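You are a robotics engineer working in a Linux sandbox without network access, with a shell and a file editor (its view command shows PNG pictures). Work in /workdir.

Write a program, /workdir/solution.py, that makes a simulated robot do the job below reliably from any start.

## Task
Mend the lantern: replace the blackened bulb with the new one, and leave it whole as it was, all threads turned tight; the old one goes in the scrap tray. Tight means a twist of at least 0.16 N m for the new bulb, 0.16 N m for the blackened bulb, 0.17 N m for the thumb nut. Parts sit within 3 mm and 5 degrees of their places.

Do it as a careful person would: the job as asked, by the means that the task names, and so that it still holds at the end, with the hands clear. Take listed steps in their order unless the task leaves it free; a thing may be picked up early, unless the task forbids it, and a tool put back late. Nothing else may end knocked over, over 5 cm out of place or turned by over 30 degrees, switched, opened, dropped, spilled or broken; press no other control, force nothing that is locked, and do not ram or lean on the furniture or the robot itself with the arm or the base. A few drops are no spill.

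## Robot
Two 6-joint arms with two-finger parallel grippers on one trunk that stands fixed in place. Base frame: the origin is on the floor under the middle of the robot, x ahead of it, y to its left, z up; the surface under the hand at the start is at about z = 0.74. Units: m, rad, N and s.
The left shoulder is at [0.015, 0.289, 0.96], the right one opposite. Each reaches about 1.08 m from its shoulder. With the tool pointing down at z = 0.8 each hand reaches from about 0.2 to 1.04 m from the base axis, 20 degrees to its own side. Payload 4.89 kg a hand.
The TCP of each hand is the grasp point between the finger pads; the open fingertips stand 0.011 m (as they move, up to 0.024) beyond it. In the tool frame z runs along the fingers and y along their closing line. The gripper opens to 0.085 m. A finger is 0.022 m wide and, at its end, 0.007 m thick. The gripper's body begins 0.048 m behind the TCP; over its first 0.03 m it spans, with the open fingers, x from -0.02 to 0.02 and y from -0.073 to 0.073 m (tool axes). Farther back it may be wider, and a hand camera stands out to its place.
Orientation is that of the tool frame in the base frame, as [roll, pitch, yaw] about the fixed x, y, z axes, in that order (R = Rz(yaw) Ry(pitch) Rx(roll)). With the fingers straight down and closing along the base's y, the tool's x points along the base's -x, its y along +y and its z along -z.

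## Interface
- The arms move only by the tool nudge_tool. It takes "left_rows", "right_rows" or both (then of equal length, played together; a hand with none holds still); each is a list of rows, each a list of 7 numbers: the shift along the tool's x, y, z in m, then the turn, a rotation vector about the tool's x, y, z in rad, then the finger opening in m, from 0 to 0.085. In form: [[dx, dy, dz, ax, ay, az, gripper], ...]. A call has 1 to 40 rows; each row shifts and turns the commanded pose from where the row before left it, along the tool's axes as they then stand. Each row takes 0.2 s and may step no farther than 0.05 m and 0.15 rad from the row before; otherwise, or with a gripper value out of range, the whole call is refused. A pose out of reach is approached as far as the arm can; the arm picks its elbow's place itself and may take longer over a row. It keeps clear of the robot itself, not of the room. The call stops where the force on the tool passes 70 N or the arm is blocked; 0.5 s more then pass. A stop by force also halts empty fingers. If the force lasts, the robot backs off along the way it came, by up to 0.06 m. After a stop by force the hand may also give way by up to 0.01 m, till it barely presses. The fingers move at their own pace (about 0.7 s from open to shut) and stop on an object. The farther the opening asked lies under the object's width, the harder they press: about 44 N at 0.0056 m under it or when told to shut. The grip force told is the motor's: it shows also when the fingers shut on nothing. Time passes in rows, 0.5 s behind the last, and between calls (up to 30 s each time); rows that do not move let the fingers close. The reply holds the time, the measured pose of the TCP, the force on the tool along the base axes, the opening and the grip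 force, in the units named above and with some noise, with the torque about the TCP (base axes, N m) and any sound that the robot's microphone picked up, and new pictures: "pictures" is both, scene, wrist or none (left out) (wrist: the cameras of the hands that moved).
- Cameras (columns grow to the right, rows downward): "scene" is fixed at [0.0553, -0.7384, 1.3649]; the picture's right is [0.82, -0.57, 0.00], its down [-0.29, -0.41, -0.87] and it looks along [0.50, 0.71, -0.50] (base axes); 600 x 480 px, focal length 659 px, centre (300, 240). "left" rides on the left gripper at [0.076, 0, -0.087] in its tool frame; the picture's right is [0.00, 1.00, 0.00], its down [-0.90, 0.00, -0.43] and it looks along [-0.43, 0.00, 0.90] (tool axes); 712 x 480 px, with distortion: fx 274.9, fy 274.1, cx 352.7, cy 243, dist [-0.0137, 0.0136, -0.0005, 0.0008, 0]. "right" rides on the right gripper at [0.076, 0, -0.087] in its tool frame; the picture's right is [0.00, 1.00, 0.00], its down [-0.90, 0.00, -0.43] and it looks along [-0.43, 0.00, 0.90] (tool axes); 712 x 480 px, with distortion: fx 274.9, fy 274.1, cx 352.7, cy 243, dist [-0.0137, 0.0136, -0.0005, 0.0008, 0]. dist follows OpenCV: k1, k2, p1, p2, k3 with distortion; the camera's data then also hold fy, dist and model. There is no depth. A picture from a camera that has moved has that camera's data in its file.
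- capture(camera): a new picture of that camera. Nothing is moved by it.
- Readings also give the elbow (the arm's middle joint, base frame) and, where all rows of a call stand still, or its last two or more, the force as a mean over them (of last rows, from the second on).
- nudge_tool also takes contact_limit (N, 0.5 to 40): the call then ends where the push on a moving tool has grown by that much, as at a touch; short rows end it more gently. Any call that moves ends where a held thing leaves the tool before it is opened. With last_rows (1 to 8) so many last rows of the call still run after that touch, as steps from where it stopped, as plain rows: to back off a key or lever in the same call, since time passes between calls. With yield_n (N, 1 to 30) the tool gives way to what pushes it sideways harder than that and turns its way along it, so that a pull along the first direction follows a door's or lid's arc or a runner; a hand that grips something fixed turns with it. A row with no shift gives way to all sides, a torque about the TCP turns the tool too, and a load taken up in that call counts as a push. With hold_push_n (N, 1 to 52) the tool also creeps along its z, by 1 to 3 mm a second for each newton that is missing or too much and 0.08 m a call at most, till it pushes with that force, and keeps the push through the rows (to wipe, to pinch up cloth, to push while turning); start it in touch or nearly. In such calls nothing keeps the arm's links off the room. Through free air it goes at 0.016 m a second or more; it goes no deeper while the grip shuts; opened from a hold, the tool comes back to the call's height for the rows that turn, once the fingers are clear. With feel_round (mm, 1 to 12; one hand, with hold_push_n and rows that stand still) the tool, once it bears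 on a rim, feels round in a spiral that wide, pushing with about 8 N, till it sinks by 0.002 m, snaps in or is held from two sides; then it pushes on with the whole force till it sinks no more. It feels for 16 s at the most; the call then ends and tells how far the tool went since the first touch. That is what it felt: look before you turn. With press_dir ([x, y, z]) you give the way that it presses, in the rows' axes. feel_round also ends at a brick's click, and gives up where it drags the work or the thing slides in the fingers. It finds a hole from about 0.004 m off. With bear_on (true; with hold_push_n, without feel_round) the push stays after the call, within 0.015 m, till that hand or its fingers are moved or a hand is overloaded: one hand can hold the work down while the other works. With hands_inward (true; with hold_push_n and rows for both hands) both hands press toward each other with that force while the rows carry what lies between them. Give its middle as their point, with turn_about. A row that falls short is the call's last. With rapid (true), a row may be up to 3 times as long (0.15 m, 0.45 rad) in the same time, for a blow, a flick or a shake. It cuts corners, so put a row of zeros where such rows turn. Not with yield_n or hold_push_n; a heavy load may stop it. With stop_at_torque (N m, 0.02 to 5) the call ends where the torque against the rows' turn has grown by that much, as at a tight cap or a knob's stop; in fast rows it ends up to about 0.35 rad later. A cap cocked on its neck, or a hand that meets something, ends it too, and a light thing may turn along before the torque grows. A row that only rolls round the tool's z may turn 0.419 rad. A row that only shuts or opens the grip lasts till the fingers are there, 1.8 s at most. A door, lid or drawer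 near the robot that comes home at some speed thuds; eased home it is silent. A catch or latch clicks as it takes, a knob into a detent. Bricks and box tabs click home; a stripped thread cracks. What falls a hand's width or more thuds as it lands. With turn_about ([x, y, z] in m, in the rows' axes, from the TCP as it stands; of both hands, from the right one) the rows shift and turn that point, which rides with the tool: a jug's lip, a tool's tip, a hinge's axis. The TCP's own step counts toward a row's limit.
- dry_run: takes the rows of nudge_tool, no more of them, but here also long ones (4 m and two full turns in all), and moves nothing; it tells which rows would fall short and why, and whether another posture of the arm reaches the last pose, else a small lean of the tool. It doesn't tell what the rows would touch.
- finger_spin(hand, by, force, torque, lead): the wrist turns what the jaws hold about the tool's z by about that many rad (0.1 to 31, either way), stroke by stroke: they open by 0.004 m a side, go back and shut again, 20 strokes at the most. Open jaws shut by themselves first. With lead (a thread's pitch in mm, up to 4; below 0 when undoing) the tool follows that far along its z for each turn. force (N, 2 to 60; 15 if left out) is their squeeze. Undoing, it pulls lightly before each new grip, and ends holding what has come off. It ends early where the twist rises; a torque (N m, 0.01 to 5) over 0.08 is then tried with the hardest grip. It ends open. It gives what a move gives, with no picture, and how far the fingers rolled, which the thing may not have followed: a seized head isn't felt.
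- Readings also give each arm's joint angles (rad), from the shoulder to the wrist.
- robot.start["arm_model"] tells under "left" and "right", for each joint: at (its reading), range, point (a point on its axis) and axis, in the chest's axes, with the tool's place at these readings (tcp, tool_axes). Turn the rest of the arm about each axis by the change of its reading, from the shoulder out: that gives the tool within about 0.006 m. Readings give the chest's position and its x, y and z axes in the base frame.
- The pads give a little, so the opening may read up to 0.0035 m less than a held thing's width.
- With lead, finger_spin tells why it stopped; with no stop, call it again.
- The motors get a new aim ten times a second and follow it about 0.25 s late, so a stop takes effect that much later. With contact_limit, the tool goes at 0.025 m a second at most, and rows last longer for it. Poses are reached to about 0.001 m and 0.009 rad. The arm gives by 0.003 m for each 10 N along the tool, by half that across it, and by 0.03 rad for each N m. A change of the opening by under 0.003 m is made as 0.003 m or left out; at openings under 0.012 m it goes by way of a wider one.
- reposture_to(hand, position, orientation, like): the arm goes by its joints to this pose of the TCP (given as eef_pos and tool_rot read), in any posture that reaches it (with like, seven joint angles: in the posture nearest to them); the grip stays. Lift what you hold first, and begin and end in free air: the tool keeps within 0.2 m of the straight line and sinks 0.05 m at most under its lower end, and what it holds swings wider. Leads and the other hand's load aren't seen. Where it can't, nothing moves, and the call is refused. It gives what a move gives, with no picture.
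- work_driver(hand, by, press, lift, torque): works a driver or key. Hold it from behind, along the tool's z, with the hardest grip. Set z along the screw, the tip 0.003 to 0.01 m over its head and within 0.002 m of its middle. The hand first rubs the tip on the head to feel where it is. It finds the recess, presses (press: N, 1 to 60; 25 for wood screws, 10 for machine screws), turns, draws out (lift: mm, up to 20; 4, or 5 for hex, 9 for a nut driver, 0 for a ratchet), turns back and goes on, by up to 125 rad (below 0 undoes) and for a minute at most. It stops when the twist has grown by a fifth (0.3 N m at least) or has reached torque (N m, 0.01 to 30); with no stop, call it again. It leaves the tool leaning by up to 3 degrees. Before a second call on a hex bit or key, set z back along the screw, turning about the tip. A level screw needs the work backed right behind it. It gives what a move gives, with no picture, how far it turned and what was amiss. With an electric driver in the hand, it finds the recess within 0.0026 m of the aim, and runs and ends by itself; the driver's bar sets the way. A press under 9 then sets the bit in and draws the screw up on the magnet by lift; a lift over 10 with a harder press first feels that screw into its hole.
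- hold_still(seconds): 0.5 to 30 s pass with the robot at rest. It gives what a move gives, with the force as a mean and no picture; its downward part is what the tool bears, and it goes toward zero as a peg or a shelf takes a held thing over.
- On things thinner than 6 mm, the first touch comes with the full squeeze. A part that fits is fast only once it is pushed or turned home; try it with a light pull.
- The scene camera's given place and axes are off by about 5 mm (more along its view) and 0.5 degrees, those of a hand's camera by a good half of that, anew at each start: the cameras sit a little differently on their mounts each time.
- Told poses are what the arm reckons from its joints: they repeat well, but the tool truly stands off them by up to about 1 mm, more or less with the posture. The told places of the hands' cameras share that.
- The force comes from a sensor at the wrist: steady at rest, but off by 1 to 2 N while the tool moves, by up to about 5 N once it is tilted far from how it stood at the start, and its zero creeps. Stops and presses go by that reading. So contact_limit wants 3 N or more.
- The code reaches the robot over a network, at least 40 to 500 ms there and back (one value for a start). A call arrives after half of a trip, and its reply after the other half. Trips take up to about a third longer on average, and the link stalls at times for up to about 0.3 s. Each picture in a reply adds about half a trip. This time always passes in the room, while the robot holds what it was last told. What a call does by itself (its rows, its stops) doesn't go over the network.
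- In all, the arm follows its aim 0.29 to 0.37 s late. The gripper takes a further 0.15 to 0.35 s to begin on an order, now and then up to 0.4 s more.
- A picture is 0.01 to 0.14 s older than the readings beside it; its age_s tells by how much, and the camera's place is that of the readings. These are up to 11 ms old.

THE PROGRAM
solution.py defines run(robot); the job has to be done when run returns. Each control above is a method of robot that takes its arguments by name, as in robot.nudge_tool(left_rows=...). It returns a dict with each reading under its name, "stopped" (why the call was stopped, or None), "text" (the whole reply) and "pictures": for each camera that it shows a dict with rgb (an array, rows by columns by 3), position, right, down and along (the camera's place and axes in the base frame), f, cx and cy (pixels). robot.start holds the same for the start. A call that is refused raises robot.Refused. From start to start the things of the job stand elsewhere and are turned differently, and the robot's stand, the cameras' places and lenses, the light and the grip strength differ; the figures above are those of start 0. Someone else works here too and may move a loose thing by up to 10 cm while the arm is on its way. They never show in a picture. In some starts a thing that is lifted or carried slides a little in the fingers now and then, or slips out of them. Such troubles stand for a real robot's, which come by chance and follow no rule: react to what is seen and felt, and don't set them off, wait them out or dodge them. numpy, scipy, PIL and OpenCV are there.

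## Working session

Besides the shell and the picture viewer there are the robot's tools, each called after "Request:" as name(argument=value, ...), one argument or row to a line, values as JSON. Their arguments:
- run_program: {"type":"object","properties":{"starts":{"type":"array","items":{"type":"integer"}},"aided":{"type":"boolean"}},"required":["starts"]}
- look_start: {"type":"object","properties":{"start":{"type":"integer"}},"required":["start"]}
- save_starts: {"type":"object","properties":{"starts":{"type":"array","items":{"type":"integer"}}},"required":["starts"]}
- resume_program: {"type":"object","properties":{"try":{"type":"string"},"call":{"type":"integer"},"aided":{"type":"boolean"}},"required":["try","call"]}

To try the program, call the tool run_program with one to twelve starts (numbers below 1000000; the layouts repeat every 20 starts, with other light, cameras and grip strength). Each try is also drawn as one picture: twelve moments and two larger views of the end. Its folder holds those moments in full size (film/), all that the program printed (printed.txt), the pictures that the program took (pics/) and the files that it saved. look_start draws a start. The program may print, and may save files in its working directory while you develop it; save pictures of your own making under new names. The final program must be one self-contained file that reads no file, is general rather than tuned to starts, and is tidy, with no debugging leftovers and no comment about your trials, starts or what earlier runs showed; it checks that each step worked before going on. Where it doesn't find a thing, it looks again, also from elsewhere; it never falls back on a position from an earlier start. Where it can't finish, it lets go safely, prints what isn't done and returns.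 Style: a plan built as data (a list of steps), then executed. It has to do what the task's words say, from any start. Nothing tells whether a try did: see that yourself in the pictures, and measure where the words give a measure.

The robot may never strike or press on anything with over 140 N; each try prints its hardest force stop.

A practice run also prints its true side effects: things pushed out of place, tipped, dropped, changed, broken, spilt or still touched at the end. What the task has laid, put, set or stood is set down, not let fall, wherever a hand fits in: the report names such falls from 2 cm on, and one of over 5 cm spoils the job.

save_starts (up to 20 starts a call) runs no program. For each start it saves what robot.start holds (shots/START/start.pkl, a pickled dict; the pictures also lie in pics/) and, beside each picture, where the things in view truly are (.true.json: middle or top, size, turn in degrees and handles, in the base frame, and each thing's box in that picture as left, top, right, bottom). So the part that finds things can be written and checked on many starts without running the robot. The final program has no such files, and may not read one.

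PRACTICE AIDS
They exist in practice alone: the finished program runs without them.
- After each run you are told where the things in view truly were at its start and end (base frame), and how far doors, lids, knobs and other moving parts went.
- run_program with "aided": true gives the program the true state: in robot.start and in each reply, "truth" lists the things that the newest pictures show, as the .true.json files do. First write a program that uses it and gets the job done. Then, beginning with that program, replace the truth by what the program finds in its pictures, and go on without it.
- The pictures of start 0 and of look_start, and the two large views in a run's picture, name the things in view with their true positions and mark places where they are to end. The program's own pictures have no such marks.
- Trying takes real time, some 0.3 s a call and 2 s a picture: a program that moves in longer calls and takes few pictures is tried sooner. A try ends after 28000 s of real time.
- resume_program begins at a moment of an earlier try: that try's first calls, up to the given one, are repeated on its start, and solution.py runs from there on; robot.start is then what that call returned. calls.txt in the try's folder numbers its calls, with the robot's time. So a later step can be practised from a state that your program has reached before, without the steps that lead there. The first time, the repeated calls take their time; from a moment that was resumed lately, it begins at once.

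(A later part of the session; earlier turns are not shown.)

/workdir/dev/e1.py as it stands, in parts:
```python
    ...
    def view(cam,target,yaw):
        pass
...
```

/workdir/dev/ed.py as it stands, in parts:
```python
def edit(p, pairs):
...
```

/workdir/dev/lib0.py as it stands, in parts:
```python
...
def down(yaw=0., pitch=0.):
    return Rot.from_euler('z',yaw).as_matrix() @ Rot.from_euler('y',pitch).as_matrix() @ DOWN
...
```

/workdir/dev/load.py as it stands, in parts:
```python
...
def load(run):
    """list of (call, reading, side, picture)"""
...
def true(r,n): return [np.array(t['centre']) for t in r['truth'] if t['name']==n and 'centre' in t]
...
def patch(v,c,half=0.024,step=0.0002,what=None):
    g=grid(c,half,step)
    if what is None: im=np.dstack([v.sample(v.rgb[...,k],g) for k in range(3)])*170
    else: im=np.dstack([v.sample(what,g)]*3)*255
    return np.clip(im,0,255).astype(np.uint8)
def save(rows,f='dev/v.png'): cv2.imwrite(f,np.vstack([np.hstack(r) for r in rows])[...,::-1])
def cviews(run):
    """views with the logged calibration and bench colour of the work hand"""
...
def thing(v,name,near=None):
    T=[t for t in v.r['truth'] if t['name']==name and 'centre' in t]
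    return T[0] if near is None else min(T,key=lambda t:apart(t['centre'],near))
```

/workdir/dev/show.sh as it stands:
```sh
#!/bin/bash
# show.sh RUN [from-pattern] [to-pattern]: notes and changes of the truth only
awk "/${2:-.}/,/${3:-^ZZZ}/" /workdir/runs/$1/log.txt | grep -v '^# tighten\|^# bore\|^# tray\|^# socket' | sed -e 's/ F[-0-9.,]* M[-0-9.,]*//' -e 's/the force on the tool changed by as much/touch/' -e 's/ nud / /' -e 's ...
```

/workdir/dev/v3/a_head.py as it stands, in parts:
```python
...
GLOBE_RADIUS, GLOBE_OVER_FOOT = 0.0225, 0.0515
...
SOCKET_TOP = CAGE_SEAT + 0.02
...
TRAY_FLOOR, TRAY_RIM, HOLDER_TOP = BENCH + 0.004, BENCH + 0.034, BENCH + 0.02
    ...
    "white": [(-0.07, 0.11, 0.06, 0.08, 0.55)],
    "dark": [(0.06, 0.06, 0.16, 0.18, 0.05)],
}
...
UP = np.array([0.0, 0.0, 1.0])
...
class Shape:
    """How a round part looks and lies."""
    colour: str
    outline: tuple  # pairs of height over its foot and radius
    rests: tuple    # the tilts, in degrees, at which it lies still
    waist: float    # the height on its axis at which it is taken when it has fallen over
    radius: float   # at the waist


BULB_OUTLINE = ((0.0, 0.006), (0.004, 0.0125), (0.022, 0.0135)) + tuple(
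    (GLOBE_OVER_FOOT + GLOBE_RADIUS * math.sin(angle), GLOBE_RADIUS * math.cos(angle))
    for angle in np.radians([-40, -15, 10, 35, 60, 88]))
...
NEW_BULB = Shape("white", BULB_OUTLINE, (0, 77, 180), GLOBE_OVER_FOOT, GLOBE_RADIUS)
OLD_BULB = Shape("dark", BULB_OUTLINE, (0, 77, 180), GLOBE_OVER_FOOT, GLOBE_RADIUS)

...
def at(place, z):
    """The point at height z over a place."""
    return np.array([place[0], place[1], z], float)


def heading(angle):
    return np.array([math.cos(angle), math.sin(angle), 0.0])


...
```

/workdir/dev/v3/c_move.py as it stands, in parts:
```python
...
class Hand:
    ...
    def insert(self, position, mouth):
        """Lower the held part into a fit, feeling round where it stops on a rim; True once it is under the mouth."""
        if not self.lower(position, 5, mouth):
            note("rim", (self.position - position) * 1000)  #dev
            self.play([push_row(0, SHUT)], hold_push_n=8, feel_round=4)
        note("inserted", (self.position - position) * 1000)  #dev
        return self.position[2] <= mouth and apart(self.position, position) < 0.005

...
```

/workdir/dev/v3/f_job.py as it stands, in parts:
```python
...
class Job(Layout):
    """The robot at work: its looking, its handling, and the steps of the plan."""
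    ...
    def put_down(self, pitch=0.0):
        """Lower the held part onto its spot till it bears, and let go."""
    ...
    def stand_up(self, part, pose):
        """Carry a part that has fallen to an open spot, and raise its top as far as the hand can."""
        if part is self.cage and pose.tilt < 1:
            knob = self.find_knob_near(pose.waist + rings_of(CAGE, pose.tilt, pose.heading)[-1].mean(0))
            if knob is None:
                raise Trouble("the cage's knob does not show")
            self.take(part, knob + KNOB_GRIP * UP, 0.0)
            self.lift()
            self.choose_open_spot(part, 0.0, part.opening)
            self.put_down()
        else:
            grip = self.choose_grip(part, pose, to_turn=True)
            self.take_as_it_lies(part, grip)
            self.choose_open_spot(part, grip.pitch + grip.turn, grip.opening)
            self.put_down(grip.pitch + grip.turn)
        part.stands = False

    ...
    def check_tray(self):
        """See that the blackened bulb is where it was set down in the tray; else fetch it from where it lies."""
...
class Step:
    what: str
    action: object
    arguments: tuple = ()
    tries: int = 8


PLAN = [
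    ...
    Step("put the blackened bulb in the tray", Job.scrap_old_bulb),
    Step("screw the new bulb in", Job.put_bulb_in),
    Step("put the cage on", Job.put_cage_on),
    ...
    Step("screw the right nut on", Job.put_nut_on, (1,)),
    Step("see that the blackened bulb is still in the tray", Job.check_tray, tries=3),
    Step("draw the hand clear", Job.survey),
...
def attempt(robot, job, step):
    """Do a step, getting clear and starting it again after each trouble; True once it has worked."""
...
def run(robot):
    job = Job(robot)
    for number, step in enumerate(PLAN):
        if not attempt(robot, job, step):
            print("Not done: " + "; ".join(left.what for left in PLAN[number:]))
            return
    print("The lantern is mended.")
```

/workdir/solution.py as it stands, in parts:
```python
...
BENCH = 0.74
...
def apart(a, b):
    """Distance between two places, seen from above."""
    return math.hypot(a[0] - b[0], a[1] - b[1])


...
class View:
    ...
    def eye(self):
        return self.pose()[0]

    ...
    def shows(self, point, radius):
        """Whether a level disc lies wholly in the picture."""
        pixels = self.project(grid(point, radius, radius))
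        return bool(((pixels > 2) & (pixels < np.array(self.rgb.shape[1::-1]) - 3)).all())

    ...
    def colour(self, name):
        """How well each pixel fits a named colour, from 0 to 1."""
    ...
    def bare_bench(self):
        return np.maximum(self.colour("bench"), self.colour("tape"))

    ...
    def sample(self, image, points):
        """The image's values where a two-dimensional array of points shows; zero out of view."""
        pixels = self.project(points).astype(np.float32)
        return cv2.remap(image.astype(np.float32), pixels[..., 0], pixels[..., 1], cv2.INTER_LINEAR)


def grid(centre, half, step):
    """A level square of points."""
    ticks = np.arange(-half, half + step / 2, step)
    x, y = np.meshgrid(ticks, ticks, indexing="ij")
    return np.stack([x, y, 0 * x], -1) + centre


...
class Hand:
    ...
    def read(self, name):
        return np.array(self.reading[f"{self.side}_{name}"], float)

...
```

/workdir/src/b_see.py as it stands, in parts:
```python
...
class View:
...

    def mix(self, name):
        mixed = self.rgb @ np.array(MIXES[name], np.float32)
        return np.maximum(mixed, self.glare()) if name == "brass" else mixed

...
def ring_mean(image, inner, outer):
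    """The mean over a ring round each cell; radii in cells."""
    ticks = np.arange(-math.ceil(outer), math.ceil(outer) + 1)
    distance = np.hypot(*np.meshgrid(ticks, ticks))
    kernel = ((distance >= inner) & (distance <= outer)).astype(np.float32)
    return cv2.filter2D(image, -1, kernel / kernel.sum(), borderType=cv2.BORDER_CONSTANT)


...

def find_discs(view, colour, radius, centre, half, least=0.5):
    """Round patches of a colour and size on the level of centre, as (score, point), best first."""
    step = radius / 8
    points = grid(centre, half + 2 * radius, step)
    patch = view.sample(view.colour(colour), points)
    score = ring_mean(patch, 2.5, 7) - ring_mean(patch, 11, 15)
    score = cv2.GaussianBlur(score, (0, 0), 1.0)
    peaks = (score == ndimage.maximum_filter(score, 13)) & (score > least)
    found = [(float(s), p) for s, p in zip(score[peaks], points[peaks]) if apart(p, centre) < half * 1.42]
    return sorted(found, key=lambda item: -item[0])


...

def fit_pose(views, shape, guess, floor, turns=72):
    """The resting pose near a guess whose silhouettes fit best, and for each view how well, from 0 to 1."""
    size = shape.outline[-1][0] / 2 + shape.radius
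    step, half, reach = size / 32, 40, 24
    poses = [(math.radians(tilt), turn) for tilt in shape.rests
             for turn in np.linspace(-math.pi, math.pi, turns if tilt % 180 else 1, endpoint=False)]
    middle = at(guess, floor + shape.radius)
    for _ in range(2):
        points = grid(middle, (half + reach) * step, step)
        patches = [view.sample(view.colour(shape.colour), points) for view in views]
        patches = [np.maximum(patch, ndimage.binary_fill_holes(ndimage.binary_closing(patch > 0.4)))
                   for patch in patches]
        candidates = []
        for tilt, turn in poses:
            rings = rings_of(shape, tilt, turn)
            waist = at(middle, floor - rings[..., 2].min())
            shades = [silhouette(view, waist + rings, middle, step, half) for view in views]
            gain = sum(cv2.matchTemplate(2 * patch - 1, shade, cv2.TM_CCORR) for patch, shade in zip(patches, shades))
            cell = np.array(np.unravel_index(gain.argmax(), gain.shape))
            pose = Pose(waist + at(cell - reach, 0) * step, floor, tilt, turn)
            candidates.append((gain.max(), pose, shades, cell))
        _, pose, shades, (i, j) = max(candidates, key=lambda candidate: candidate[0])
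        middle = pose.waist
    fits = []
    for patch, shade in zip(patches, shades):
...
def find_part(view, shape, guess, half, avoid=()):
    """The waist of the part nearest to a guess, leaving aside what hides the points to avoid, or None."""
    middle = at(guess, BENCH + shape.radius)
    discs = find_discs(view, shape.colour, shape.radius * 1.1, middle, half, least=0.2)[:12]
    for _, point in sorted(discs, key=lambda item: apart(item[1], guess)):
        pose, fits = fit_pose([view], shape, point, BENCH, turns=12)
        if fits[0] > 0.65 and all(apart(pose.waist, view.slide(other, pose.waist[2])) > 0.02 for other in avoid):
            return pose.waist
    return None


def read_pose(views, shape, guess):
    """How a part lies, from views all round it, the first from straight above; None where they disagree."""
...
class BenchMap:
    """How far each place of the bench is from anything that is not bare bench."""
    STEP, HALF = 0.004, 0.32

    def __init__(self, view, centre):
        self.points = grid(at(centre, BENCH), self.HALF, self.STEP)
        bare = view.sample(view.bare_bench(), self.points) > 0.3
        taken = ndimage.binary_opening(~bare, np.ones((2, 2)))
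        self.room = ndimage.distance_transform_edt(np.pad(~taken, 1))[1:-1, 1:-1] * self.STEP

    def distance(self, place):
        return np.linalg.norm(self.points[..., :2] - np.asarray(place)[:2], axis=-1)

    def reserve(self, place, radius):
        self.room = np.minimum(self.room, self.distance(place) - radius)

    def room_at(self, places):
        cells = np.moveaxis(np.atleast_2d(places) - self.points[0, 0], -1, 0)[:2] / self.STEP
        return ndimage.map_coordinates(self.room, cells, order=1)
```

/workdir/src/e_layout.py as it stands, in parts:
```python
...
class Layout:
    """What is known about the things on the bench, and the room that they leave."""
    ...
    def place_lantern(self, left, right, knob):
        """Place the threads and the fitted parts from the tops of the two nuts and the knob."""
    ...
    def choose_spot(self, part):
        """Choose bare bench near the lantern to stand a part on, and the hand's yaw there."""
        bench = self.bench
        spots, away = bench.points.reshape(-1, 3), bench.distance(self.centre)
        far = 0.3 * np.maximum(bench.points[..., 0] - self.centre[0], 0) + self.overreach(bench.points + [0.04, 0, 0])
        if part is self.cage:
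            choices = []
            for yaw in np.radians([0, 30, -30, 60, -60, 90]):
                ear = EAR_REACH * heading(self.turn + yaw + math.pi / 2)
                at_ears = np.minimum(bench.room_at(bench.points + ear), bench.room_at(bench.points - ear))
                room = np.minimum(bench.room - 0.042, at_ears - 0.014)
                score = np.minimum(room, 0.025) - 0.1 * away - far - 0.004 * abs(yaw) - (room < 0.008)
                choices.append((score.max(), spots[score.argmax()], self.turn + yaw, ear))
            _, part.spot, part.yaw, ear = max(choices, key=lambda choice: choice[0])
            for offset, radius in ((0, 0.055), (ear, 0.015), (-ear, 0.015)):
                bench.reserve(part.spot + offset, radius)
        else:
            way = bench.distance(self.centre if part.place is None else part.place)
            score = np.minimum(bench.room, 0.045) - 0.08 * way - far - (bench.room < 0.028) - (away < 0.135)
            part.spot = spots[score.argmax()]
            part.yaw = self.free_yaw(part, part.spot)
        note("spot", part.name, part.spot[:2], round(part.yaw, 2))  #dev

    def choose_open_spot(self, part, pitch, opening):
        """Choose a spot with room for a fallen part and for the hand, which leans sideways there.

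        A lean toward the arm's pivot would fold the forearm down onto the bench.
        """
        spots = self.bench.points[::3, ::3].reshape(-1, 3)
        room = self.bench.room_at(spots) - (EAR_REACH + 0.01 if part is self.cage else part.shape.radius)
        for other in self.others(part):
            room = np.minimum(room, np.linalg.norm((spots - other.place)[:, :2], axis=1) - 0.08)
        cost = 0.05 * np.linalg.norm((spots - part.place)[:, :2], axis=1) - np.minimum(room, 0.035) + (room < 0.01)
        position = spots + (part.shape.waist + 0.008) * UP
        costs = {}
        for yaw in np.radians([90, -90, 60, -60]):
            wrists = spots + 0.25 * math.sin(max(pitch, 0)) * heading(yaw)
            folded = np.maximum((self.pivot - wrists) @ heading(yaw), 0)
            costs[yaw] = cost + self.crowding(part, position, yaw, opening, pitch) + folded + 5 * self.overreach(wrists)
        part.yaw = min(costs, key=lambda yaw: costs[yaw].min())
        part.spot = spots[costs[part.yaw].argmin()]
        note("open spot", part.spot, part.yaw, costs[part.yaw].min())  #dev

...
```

View /workdir/dev/v.png

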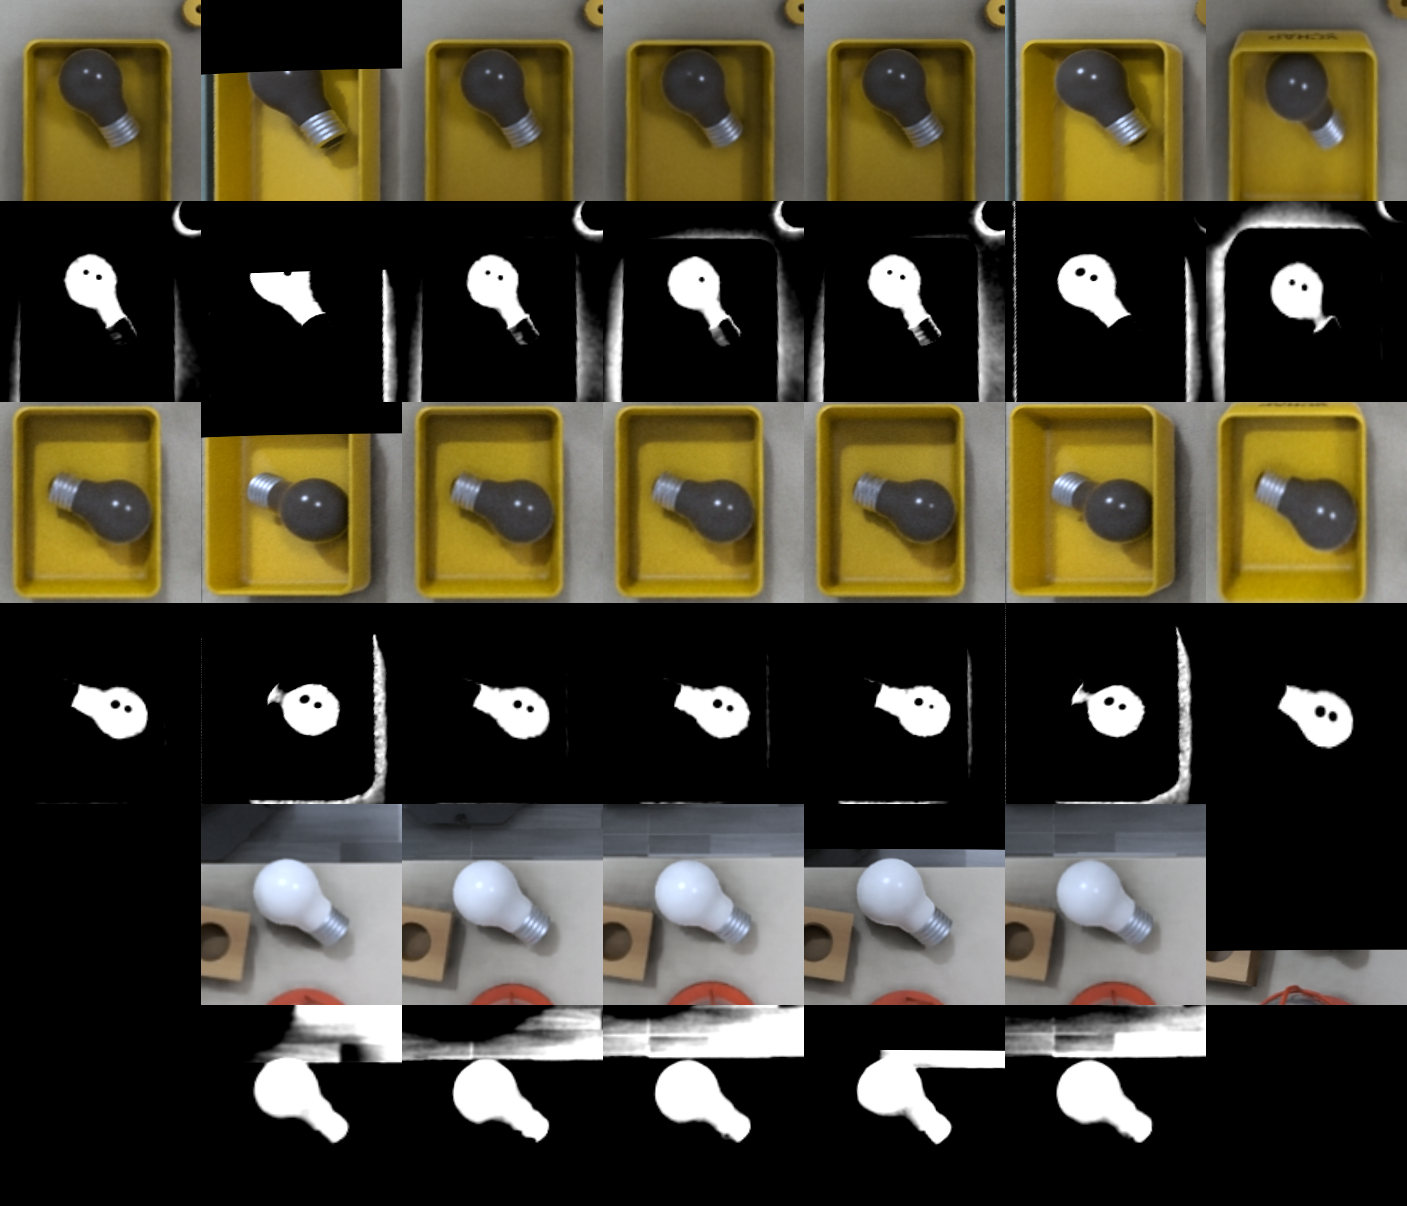

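```bash
cd /workdir && ls runs | sed 's/_start/ /' | awk '{a[$1]=a[$1]" "$2} END{for(k in a)print k,a[k]}' | sort | tail -12 && cat > dev/t2.py <<'E'
exec(open('/workdir/dev/load.py').read())
import os
rows=[];ims=[]
for run in sorted(glob.glob('runs/026_*'))+sorted(glob.glob('runs/020_*'))+sorted(glob.glob('runs/015_*')):
    run=os.path.basename(run)
    try: V=cviews(run)
    except Exception as e: print(run,e); continue
    cam=list(V.values())[-1].camera
    S=[v for v in V.values() if v.camera is cam and abs(v.tool_position[2]-1.08)<0.01]
    v=S[-1] if len(S)<3 else S[2]
    L=true(list(V.values())[0].r,'caged glass'); 
    line=np.array([[[x,v.eye[1]+dy,BENCH] for dy in np.linspace(-.25,.25,51)] for x in np.arange(0.2,0.6,0.002)])
    b=(v.sample(v.bare_bench(),line)>0.3).mean(1); edge=0.2+0.002*np.argmax(b>0.6)
    fl=line[:max(1,int((edge-0.21)/0.002))]; g=v.sample(v.rgb[...,1],fl); w=v.sample(v.colour('white'),fl); ok=g>0
    B=[]
    for u in V.values():
        if u.camera is not cam: continue
        for c in true(u.r,'new bulb'):
            c=c+[0,0,.0145]
            if c[2]<0.80 and u.shows(c,0.03) and apart(u.eye,c)<0.06 and u.eye[2]>0.95:
                B.append(np.percentile(u.sample(u.rgb[...,1],grid(c,0.012,0.001)),10))
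    print(run,'eye',v.eye.round(2),'edge %.3f'%edge,'floor G',np.percentile(g[ok],[50,95]) if ok.any() else None,'white %.2f'%w[ok].mean() if ok.any() else '', 'bulb',np.round([min(B),max(B)],2) if B else None)
E
python dev/t2.py
```

```text
015  60 62 63 66 67 72 73 74 75 76 77 78
016  21
017  21
018  23
019  23
020  100 101 119
021  122 123 124 125 126 127 128 129 130 131 132 133
022  130
023  133
024  133
025  130
026  134 135 136 137 138 139 140 141 142 147 150 153
026_start134 eye [ 0.48 -0.06  1.17] edge 0.426 floor G [0.59 1.02] white 0.75 bulb [1.02 1.17]
026_start135 eye [ 0.44 -0.06  1.17] edge 0.378 floor G [0.54 0.89] white 0.58 bulb [1.06 1.08]
026_start136 eye [ 0.39 -0.06  1.17] edge 0.328 floor G [0.56 0.84] white 0.58 bulb [1.08 1.13]
026_start137 eye [0.43 0.09 1.17] edge 0.376 floor G [0.52 0.82] white 0.60 bulb [1.11 1.29]
026_start138 eye [ 0.39 -0.01  1.17] edge 0.326 floor G [0.5  0.79] white 0.55 bulb [0.82 0.98]
026_start139 eye [0.39 0.14 1.16] edge 0.330 floor G [0.66 1.01] white 0.67 bulb [1.31 1.38]
026_start140 eye [ 0.39 -0.06  1.17] edge 0.328 floor G [0.66 1.02] white 0.64 bulb [0.98 1.05]
026_start141 eye [0.54 0.14 1.17] edge 0.478 floor G [0.55 0.69] white 0.82 bulb [1.01 1.17]
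026_start142 eye [0.49 0.04 1.16] edge 0.428 floor G [0.57 0.84] white 0.77 bulb [1.11 1.2 ]
026_start147 eye [0.39 0.09 1.17] edge 0.326 floor G [0.6  0.94] white 0.64 bulb [0.69 1.26]
026_start150 eye [0.43 0.04 1.16] edge 0.378 floor G [0.52 0.83] white 0.57 bulb [1.03 1.2 ]
026_start153 eye [0.39 0.04 1.17] edge 0.328 floor G [0.62 0.96] white 0.63 bulb [0.86 1.25]
020_start100 eye [ 0.39 -0.06  1.17] edge 0.328 floor G [0.62 0.93] white 0.61 bulb [0.96 1.17]
020_start101 eye [0.54 0.14 1.17] edge 0.476 floor G [0.59 0.75] white 0.85 bulb [1.06 1.12]
020_start119 eye [0.39 0.14 1.17] edge 0.328 floor G [0.56 0.85] white 0.60 bulb [1.17 1.34]
015_start60 eye [ 0.39 -0.06  1.17] edge 0.328 floor G [0.62 1.03] white 0.64 bulb [1.01 1.14]
015_start62 eye [0.49 0.04 1.17] edge 0.428 floor G [0.54 0.79] white 0.71 bulb [1.19 1.19]
015_start63 eye [ 0.44 -0.06  1.17] edge 0.378 floor G [0.52 0.9 ] white 0.57 bulb [1.04 1.04]
015_start66 eye [0.44 0.04 1.17] edge 0.378 floor G [0.58 0.97] white 0.70 bulb [1.35 1.35]
015_start67 eye [0.38 0.09 1.17] edge 0.328 floor G [0.62 0.97] white 0.66 bulb [1.06 1.33]
015_start72 eye [ 0.49 -0.01  1.16] edge 0.430 floor G [0.61 0.91] white 0.81 bulb [1.02 1.15]
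015_start73 eye [0.39 0.04 1.17] edge 0.328 floor G [0.61 0.98] white 0.64 bulb [1.07 1.15]
015_start74 eye [ 0.48 -0.06  1.17] edge 0.428 floor G [0.6  0.95] white 0.77 bulb [1.15 1.15]
015_start75 eye [ 0.44 -0.06  1.17] edge 0.376 floor G [0.54 0.88] white 0.58 bulb [1.12 1.12]
015_start76 eye [ 0.39 -0.06  1.17] edge 0.328 floor G [0.6 0.9] white 0.60 bulb [1.08 1.08]
015_start77 eye [0.44 0.09 1.16] edge 0.378 floor G [0.47 0.75] white 0.50 bulb [1.35 1.35]
015_start78 eye [ 0.39 -0.01  1.17] edge 0.328 floor G [0.58 0.92] white 0.61 bulb [0.89 1.06]
```

```bash
cd /workdir && cat > dev/t3.py <<'E'
exec(open('/workdir/dev/load.py').read())
for run,k in (('026_start138',255),('026_start141',256),('026_start141',258)):
    V=cviews(run); v=V[k]; t=thing(v,'blackened bulb'); 
    p=fit_pose([v],OLD_BULB,np.array(t['centre']),TRAY_FLOOR)[0]
    line=p.waist+np.linspace(-.03,.03,31)[None,:,None]*heading(math.radians(t['yaw']))
    b=cv2.GaussianBlur(v.rgb,(0,0),0.9)+.01
    r,g,bl=[v.sample(b[...,i],line)[0] for i in range(3)]
    print(run,k); print(g); print(np.log(r/g)); print(np.log(bl/g))
E
python dev/t3.py; grep -l 'O(.*,7[0-9])' runs/0[12]*/log.txt; W=170 dev/show.sh 026_start153 'STEP put the blackened' 'STEP screw' | tail -22
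```

```text
026_start138 255
[0.56 0.56 0.54 0.52 0.49 0.35 0.25 0.24 0.26 0.28 0.28 0.28 0.28 0.28 0.27 0.26 0.26 0.27 0.29 0.31 0.29 0.29 0.28 0.27 0.26 0.24 0.29 0.39 0.41 0.41 0.39]
[0.2  0.21 0.2  0.2  0.19 0.2  0.16 0.1  0.04 0.01 0.01 0.01 0.02 0.03 0.03 0.05 0.04 0.03 0.03 0.02 0.04 0.03 0.03 0.06 0.06 0.13 0.2  0.19 0.2  0.2  0.21]
[-1.89 -1.9  -1.84 -1.88 -1.44 -0.96 -0.48 -0.16 -0.07 -0.02  0.02  0.02  0.04  0.04  0.01  0.   -0.01 -0.    0.02  0.03  0.04  0.01 -0.01 -0.02 -0.07 -0.22 -0.61 -1.13 -1.43 -1.47 -1.5 ]
026_start141 256
[0.71 0.57 0.45 0.37 0.38 0.37 0.31 0.31 0.32 0.34 0.35 0.36 0.36 0.35 0.35 0.38 0.41 0.41 0.39 0.39 0.38 0.37 0.35 0.34 0.34 0.33 0.35 0.52 0.63 0.62 0.59]
[ 0.17  0.19  0.21  0.21  0.2   0.19  0.17  0.11  0.08  0.04  0.02  0.03  0.03  0.04  0.02  0.02 -0.01 -0.02  0.01  0.03  0.01  0.02  0.03  0.05  0.06  0.09  0.15  0.16  0.19  0.19  0.2 ]
[-1.22 -1.28 -1.38 -1.88 -1.31 -0.75 -0.39 -0.19 -0.08 -0.    0.01  0.04  0.05  0.05  0.05  0.07  0.04  0.03  0.03  0.04  0.02  0.   -0.01  0.   -0.03 -0.11 -0.41 -0.82 -1.24 -1.74 -2.03]
026_start141 258
[0.94 0.89 0.8  0.69 0.56 0.42 0.39 0.38 0.39 0.39 0.39 0.38 0.39 0.4  0.42 0.41 0.41 0.42 0.4  0.37 0.35 0.34 0.33 0.32 0.31 0.29 0.29 0.43 0.65 0.7  0.75]
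[0.17 0.16 0.17 0.18 0.15 0.09 0.05 0.04 0.01 0.01 0.02 0.03 0.02 0.02 0.02 0.02 0.03 0.01 0.01 0.02 0.03 0.03 0.06 0.07 0.07 0.12 0.17 0.17 0.16 0.17 0.16]
[-1.25 -1.24 -1.12 -0.83 -0.46 -0.17 -0.03  0.    0.    0.03  0.04  0.03  0.02  0.02  0.03  0.03  0.05  0.04  0.04  0.02  0.01 -0.02 -0.04 -0.1  -0.19 -0.33 -0.66 -1.11 -1.09 -1.15 -1.18]
runs/026_start138/log.txt
runs/026_start141/log.txt
# off 0.009
359 t872 contact=12 562.8,40.1,873.5 y1.20 w0.044 g45.0 O(563,40,853,152,0)
360 t873 563.0,40.4,928.2 y1.20 w0.044 g44.4 O(563,41,908,152,0)
361 t876 568.1,-130.2,927.7 y0.01 w0.044 g44.7 O(568,-130,907,83,0)
362 t878 568.8,-130.6,927.8 y0.01 w0.044 g44.1 O(569,-131,907,83,0)
363 t879 528.3,-129.5,928.2 y-0.00 w0.058 g0.1 O(541,-130,781,77,0)
# DROP at [ 528. -130. 928.]
# TROUBLE put the blackened bulb in the tray : test drop
# STEP put the blackened bulb in the tray
# pose [ 542.357 -129.562 795.5 ] 0.744 0 -180 [0.780 0.693 0.671 0.720]
# free 0.0
# grip ((0.015), Grip(position=array([ 0.542, -0.129, 0.808 ]), yaw=(0.0), pitch=-0.0, turn=0.0, opening=0.063))
385 t924 542.5,-130.5,808.7 y0.00 w0.043 g44.3 O(541,-131,781,77,0)
386 t926 contact=12 542.7,-129.8,838.5 y0.00 w0.043 g44.7 O(541,-130,811,77,0)
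387 t928 541.9,-129.4,927.9 y0.00 w0.043 g44.7 O(540,-129,900,77,0)
388 t930 569.7,-130.3,928.5 y0.00 w0.043 g44.2 O(568,-130,901,77,0)
390 t933 528.0,-129.5,928.3 y-0.01 w0.043 g44.0 O(526,-130,901,77,1)
391 t935 527.4,-130.4,837.4 y0.00 w0.043 g44.4 O(526,-131,810,77,0)
392 t938 contact=4 527.0,-130.2,808.7 y0.00 w0.043 g44.8 STOP touch O(525,-130,781,77,0)
393 t939 contact=4 527.0,-130.2,808.7 y0.00 w0.043 g44.3 STOP touch
# in tray [(0.893, array([ 0.526, -0.128, 0.784 ]))]
# STEP screw the new bulb in
```

```bash
cd /workdir && cat dev/ed.py && sed -n 28,64p src/e_layout.py && python - <<'E'
import sys; sys.path.insert(0,'dev')
from ed import edit
edit('src/a_head.py',[('''    "dark": [(0.06, 0.06, 0.16, 0.18, 0.05)],''','''    "dark": [(0.06, 0.06, 0.16, 0.18, 0.05), (0.10, -0.32, 0.10, 0.25, 0.05)],'''),
('''    radius: float   # at the waist
''','''    radius: float   # at the waist
    cap: int = 0    # how many pairs at its foot are of another colour
'''),
('''OLD_BULB = Shape("dark", BULB_OUTLINE, (0, 77, 180), GLOBE_OVER_FOOT, GLOBE_RADIUS)''','''OLD_BULB = Shape("dark", BULB_OUTLINE, (0, 77, 180), GLOBE_OVER_FOOT, GLOBE_RADIUS, cap=2)''')])
edit('src/b_see.py',[('''    def mix(self, name):
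''','''    def bench_top(self):
        """The pixels within the bench's outline; the floor beyond it has the colours of the bulbs."""
        if "top" not in self._shades:
            labels, _ = ndimage.label(ndimage.binary_opening(self.bare_bench() > 0.5, iterations=2))
            sizes = np.bincount(labels.ravel(), minlength=2)[1:]
            pixels = np.argwhere(np.isin(labels, 1 + np.flatnonzero(sizes > sizes.max() / 4)))[:, ::-1]
            self._shades["top"] = np.zeros(labels.shape, np.float32)
            if len(pixels):
                cv2.fillConvexPoly(self._shades["top"], cv2.convexHull(pixels.astype(np.int32)), 1.0)
        return self._shades["top"]

    def mix(self, name):
'''),
('''def find_discs(view, colour, radius, centre, half, least=0.5):''','''def find_discs(view, colour, radius, centre, half, least=0.5, within=1.0):'''),
('''    patch = view.sample(view.colour(colour), points)
    score = ring_mean(patch, 2.5, 7)''','''    patch = view.sample(view.colour(colour) * within, points)
    score = ring_mean(patch, 2.5, 7)'''),
('''        patches = [view.sample(view.colour(shape.colour), points) for view in views]
''','''        patches = [view.sample(view.colour(shape.colour) * range_of(view, shape), points) for view in views]
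'''),
('''waist + rings, middle, step, half)''','''waist + rings[shape.cap:], middle, step, half)'''),
('''def fit_pose(views,''','''def range_of(view, shape):
    """Where in a picture a part's colour counts."""
    return view.bench_top() if shape.outline is BULB_OUTLINE else 1.0


def fit_pose(views,'''),
('''middle, half, least=0.2)[:12]''','''middle, half, 0.2, range_of(view, shape))[:12]'''),
])
E
cat > dev/t4.py <<'E'
exec(open('/workdir/dev/load.py').read())
notes=[]
note=lambda *a: notes.append(a)
for run,name,shape,ks in (('026_start138','blackened bulb',OLD_BULB,(253,255,257,259,261)),('026_start141','blackened bulb',OLD_BULB,(254,256,258,260,262)),('026_start153','new bulb',NEW_BULB,(486,488,490,492,484))):
    V=cviews(run); t=thing(V[ks[0]],name); c=np.array(t['centre'])
    print(run,t['centre'],t['yaw'],t['tilt'])
    w=[find_part(V[k],shape,c+[.02,.02,0],0.13) for k in ks]; print([None if x is None else (x*1000).round() for x in w])
    p=read_pose([V[k] for k in ks[1:]],shape,w[0]); print(p, notes[-2:])
E
python dev/t4.py
```

```text
def edit(p, pairs):
    s=open(p).read()
    for a,b in pairs:
        if isinstance(a,tuple):
            assert s.count(a[0])==1,(p,a[0],s.count(a[0]))
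            i=s.index(a[0]); j=s.index(a[1],i); s=s[:i]+b+s[j:]
        else:
            assert s.count(a)==1,(p,a,s.count(a))
            s=s.replace(a,b)
    open(p,'w').write(s)
    blocked: tuple = ()       # yaws at which the fingers met something beside it

    def dislike(self, yaw):
        """What speaks against taking the part at a yaw, in the measure of crowding."""
        return 0.003 * abs(yaw) + (abs(yaw) > MOST_YAW) + sum(0.05 * math.cos(yaw - met) ** 8 for met in self.blocked)


@dataclass
class Grip:
    """A way to take a part by its waist; turn is how far the hand can then raise the part's top."""
    position: np.ndarray
    yaw: float
    pitch: float
    turn: float
    opening: float


class Layout:
    """What is known about the things on the bench, and the room that they leave."""

    def __init__(self, centre):
        self.centre, self.turn = centre, 0.0
        self.studs, self.socket, self.bench, self.tray, self.pivot = [], None, None, None, None
        self.nuts = [Part("thumb nut", NUT, 0.024, 0.04, NUT_GRIP + NUT_HEIGHT, BENCH + 0.12) for _ in range(2)]
        self.cage = Part("cage", CAGE, 0.021, 0.045, KNOB_GRIP + CAGE_HEIGHT, KNOB_TOP + KNOB_GRIP + 0.09)
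        self.old_bulb = Part("blackened bulb", OLD_BULB, 0.044, 0.062, GLOBE_GRIP + GLOBE_OVER_FOOT)
        self.new_bulb = Part("new bulb", NEW_BULB, 0.044, 0.062, GLOBE_GRIP + GLOBE_OVER_FOOT)
        self.parts = [self.cage, *self.nuts, self.old_bulb, self.new_bulb]

    def place_lantern(self, left, right, knob):
        """Place the threads and the fitted parts from the tops of the two nuts and the knob."""
        self.centre, self.turn = at((left + right + knob) / 3, BENCH), across(left, right)
        ear = EAR_REACH * heading(self.turn + math.pi / 2)
        self.studs = [Thread("thumb nut", at(self.centre + side * ear, NUT_TOP + NUT_GRIP),
                             self.turn - side * math.pi / 2, arc=1.25, pitch=0.001, run=0.006, width=0.024,
                             opening=0.033, twist=0.33) for side in (1, -1)]
        self.socket = Thread("bulb", at(self.centre, GLOBE_IN_SOCKET + GLOBE_GRIP), self.turn,
026_start138 [0.503, -0.178, 0.764] 127.0 77
[array([ 490., -185.,  763.]), array([ 489., -185.,  763.]), array([ 490., -187.,  763.]), array([ 494., -185.,  763.]), array([ 491., -178.,  763.])]
Pose(waist=array([ 0.49, -0.18,  0.77]), floor=0.744, tilt=1.3439035240356338, heading=np.float64(-2.6179938779914944), free=np.False_) [('pose', array([ 490.14, -184.67,  766.86]), 0.744, 77, -150, array([0.8 , 0.88, 0.81, 0.74], dtype=float32)), ('free', np.float64(0.1857311320754717))]
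026_start141 [0.68, -0.02, 0.764] 119.0 77
[array([686.,  -7., 763.]), array([686.,  -7., 763.]), array([684., -14., 762.]), array([689.,  -7., 763.]), array([686.,  -3., 763.])]
Pose(waist=array([ 0.69, -0.01,  0.77]), floor=0.744, tilt=1.3439035240356338, heading=np.float64(1.2217304763960302), free=np.False_) [('pose', array([686.33,  -7.48, 766.86]), 0.744, 77, 70, array([0.85, 0.8 , 0.87, 0.86], dtype=float32)), ('free', np.float64(0.19899764150943397))]
026_start153 [0.36, 0.114, 0.76] -163.0 77
[array([349., 101., 763.]), array([349., 101., 763.]), array([351., 102., 763.]), array([351., 103., 763.]), array([349., 102., 763.])]
Pose(waist=array([0.35, 0.1 , 0.76]), floor=0.74, tilt=1.3439035240356338, heading=np.float64(-2.2689280275926285), free=np.False_) [('pose', array([349.  , 103.  , 762.86]), 0.74, 77, -130, array([0.84, 0.78, 0.85, 0.84], dtype=float32)), ('free', np.float64(0.5123820754716981))]
```

```bash
cd /workdir && cat > dev/t5.py <<'E'
exec(open('/workdir/dev/load.py').read())
import os
for run in sorted(glob.glob('runs/026_*'))+sorted(glob.glob('runs/020_*')):
    t=open(run+'/log.txt').read()
    c=np.array(re.findall(r'C\((-?\d+),(-?\d+)',t)[0],float); n=np.array(re.findall(r'N\((-?\d+),(-?\d+)',t)[0],float)
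    s=[(a[:1] if a!='thumb nut' else 'u',(np.array(b.split(),float)[:2]*1000-c).round().astype(int).tolist()) for a,b in re.findall(r'# spot (cage|thumb nut|new bulb) \[([^\]]*)\]',t)]
    out=[]
    for x in s:
        if x not in out: out.append(x)
    print(run[-3:],c,'N',n-c,' '.join(f'{a}{b}' for a,b in out).replace(', ',','))
E
python dev/t5.py
```

```text
134 [663. -60.] N [-129.   71.] c[-49,136] u[-149,148] c[-49,132] u[-113,-76] c[-45,132] n[-189,108]
135 [613. -60.] N [-145.  -57.] c[-104,60] u[0,136] c[-100,64] u[-144,-196] n[-192,0]
136 [563. -60.] N [-118.   70.] c[-40,140] u[-140,144] c[-44,144] u[-112,-76] n[-176,104]
137 [613.  90.] N [-122.  115.] c[-136,-72] u[0,136] c[-140,-72] u[-44,128] n[-188,140]
138 [563. -10.] N [-96.  30.] c[-44,148] u[-136,100] u[-136,-100]
139 [563. 140.] N [-174.   25.] c[-99,80] u[1,136] c[-71,112] u[-111,-84] n[-175,100] n[-187,96]
140 [563. -60.] N [-171.   49.] c[-72,108] u[0,180] u[-112,-76] n[-188,124]
141 [713. 140.] N [-105.  135.] c[-132,-44] u[0,136] u[-144,-168]
142 [663.  40.] N [-96. 130.] c[-128,-56] u[0,136] c[-124,-56] u[-128,-180] n[-164,136]
147 [563.  90.] N [-97.   7.] c[-57,124] u[-145,68] u[-81,-128] n[-165,24] n[-133,80]
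150 [613.  40.] N [-119.   89.] c[-92,-92] u[0,136] c[-96,-96] u[-176,-36] n[-176,124] n[-44,128]
153 [563.  40.] N [-177.   10.] c[-68,112] u[0,188] c[-100,64] u[-112,-76] c[-104,64] c[-104,80] n[-192,80] n[-192,84] n[-172,152]
100 [563. -60.] N [-171.   49.] c[-68,112] u[0,188] u[-112,-76] c[-72,108] n[-188,124]
101 [713. 140.] N [-105.  136.] c[-132,-44] u[0,136] u[-144,-168] n[-172,116]
119 [563. 140.] N [-174.   25.] c[-76,80] u[0,176] c[-68,112] u[-112,-80] n[-192,96]
```

```bash
cd /workdir && python - <<'E'
import sys; sys.path.insert(0,'dev')
from ed import edit
edit('src/b_see.py',[('''    """How far each place of the bench is from anything that is not bare bench."""''','''    """How far each place of the bench is from anything that is not bare bench, and from the edge."""'''),
('''        self.room = ndimage.distance_transform_edt(np.pad(~taken, 1))[1:-1, 1:-1] * self.STEP
''','''        self.room, self.inland = (ndimage.distance_transform_edt(np.pad(free, 1))[1:-1, 1:-1] * self.STEP
                                  for free in (~taken, view.sample(view.bench_top(), self.points) > 0.5))
''')])
edit('src/e_layout.py',[('''        """Choose bare bench near the lantern to stand a part on, and the hand's yaw there."""''','''        """Choose bare bench near the lantern to stand a part on, and the hand's yaw there.

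        Things that can roll keep off the edge, and the cage off the new bulb, which it could knock down.
        """'''),
('''        if part is self.cage:
            choices = []
''','''        if part is self.cage:
            if self.new_bulb.place is not None:
                far += 0.15 * np.maximum(0.17 - bench.distance(self.new_bulb.place), 0)
            choices = []
'''),
('''            way = bench.distance(self.centre if part.place is None else part.place)
''','''            way = bench.distance(self.centre if part.place is None else part.place)
            far += 10 * part.shape.radius * np.maximum(0.11 - bench.inland, 0)
'''),
('''        position = spots + (part.shape.waist + 0.008) * UP
''','''        cost += 0.2 * np.maximum(0.11 - self.bench.inland[::3, ::3].ravel(), 0)
        position = spots + (part.shape.waist + 0.008) * UP
''')])
edit('src/f_job.py',[('''            self.put_down()
        self.check_tray()
''','''            self.put_down()
'''),
('''    tries: int = 8
''','''    tries: int = 8
    can_wait: bool = False  # whether the job goes on without it, as a later step sees to it again
'''),
('''    Step("screw the new bulb in"''','''    Step("see that the blackened bulb is in the tray", Job.check_tray, tries=4, can_wait=True),
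    Step("screw the new bulb in"'''),
('''Job.check_tray, tries=3),''','''Job.check_tray, tries=4),'''),
('''        if not attempt(robot, job, step):
''','''        if not attempt(robot, job, step) and not step.can_wait:
''')])
E
cat > dev/t6.py <<'E'
exec(open('/workdir/dev/load.py').read())
import os
tiles=[]
for run in sorted(glob.glob('runs/026_*'))+sorted(glob.glob('runs/020_*'))+sorted(glob.glob('runs/015_*')):
    run=os.path.basename(run); V=cviews(run); cam=list(V.values())[-1].camera
    S=[v for v in V.values() if v.camera is cam and abs(v.tool_position[2]-1.08)<0.01]
    c=at(true(list(V.values())[0].r,'caged glass')[0],BENCH)
    v=[v for v in S if abs(v.tool_position[0]-c[0]+0.1)<0.01][0]
    J=Layout(c); J.place_lantern(c+[0,.062,0],c+[0,-.062,0],c); J.pivot=np.array([0.015,0.289 if c[1]>0.015 else -0.289,.96])
    J.bench=BenchMap(v,c); g=find_part(v,NEW_BULB,c,0.3,[at(c,SOCKET_TOP)]); J.new_bulb.place=None if g is None else at(g,BENCH)
    f=lambda p:((p-c)[:2]*1000).round().astype(int).tolist()
    J.choose_spot(J.cage); o=[f(J.cage.spot),round(J.cage.yaw,1)]
    for n in J.nuts: J.choose_spot(n); J.bench.reserve(n.spot,0.013); o.append(f(n.spot)); n.place=n.spot
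    J.choose_spot(J.new_bulb)
    old=find_part(v,OLD_BULB,c,0.3,[at(c,SOCKET_TOP)])
    print(run[-3:],'N',None if g is None else f(g),(g-true(v.r,'new bulb')[0])[:2]*1000 if g is not None else '','c',*o,'n',f(J.new_bulb.spot),'old',old)
    if len(tiles)<6: tiles.append(np.hstack([patch(v,c,0.32,0.002),patch(v,c,0.32,0.002,v.bench_top())//2+patch(v,c,0.32,0.002,v.bare_bench())//2]))
save([tiles[:2],tiles[2:4],tiles[4:6]])
E
python dev/t6.py | sed 's/, /,/g'
```

```text
134 N [-127,77] [2.25 6.44] c [0,180] 0.0 [-96,148] [-112,-76] n [-132,196] old [ 0.82 -0.25  0.76]
135 N [-144,-62] [ 0.92 -4.78] c [-68,112] 0.0 [0,188] [-136,12] n [-160,68] old None
136 N [-114,76] [3.63 5.58] c [-164,-112] 0.0 [0,136] [-60,128] n [-128,148] old None
137 N [-123,118] [-1.05  2.64] c [-140,-72] 0.0 [0,136] [-52,164] n [-124,204] old None
138 N [-91,34] [4.52 4.13] c [0,180] 0.0 [-76,112] [-132,-96] n [-132,100] old None
139 N [-175,26] [-1.02  1.08] c [-44,132] 0.0 [-120,68] [-108,-84] n [-144,124] old None
140 N [-172,49] [-0.92 -0.03] c [-36,152] 0.0 [-108,84] [-112,-76] n [-136,136] old None
141 N [-104,139] [0.52 4.3 ] c [-132,-44] 0.0 [0,136] [-148,-164] n [-132,216] old None
142 N [-95,133] [0.8  3.11] c [-128,-56] 0.0 [0,136] [-128,-180] n [-128,204] old [ 0.79 -0.15  0.76]
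147 N [-97,6] [-0.06 -0.72] c [-28,164] 0.0 [-100,92] [-84,-128] n [-152,60] old None
150 N [-118,92] [0.91 2.66] c [-96,-92] 0.0 [0,136] [-56,152] n [-128,172] old None
153 N [-177,9] [-0.48 -0.62] c [-52,128] 0.0 [-124,56] [-112,-76] n [-152,108] old None
100 N [-170,55] [0.94 5.55] c [-32,156] 0.0 [-108,84] [-112,-76] n [-132,140] old None
101 N [-104,139] [0.52 3.3 ] c [-132,-44] 0.0 [0,136] [-148,-164] n [-132,216] old None
119 N [-174,24] [-0.39 -0.78] c [-44,132] 0.0 [-124,72] [-112,-84] n [-144,128] old None
t60 N [-170,53] [0.94 3.69] c [-32,156] 0.0 [-108,88] [-112,-76] n [-132,144] old None
t62 N [-95,132] [0.8  2.49] c [-128,-56] 0.0 [0,136] [-128,-180] n [-128,204] old None
t63 N [-132,96] [2.3 8. ] c [-160,-96] 0.0 [0,136] [-60,124] n [-108,168] old None
t66 N [-149,59] [-1.03 -0.51] c [-4,144] -0.5 [-104,124] [-112,-76] n [-128,180] old None
t67 N [-95,6] [ 1.8  -0.72] c [-28,164] 0.0 [-100,92] [-80,-128] n [-152,60] old None
t72 N [-158,50] [1.31 6.59] c [-12,144] -0.5 [-104,96] [-112,-84] n [-128,152] old None
t73 N [-179,9] [-2.34 -0.62] c [-52,128] 0.0 [-140,80] [-112,-76] n [-144,-128] old None
t74 N [-127,77] [2.25 6.44] c [0,180] 0.0 [-96,148] [-112,-76] n [-128,196] old [ 0.82 -0.25  0.76]
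t75 N [-144,-62] [ 0.92 -4.78] c [-72,108] 0.0 [0,180] [-136,16] n [-164,68] old [ 0.74 -0.25  0.76]
t76 N [-113,76] [4.86 5.58] c [-164,-112] 0.0 [0,136] [-60,128] n [-124,148] old [ 0.7  -0.25  0.76]
t77 N [-121,118] [0.81 2.64] c [-140,-72] 0.0 [0,136] [-52,164] n [-120,204] old None
t78 N [-90,34] [6.38 4.13] c [0,180] 0.0 [-76,112] [-136,-100] n [-132,100] old None
```

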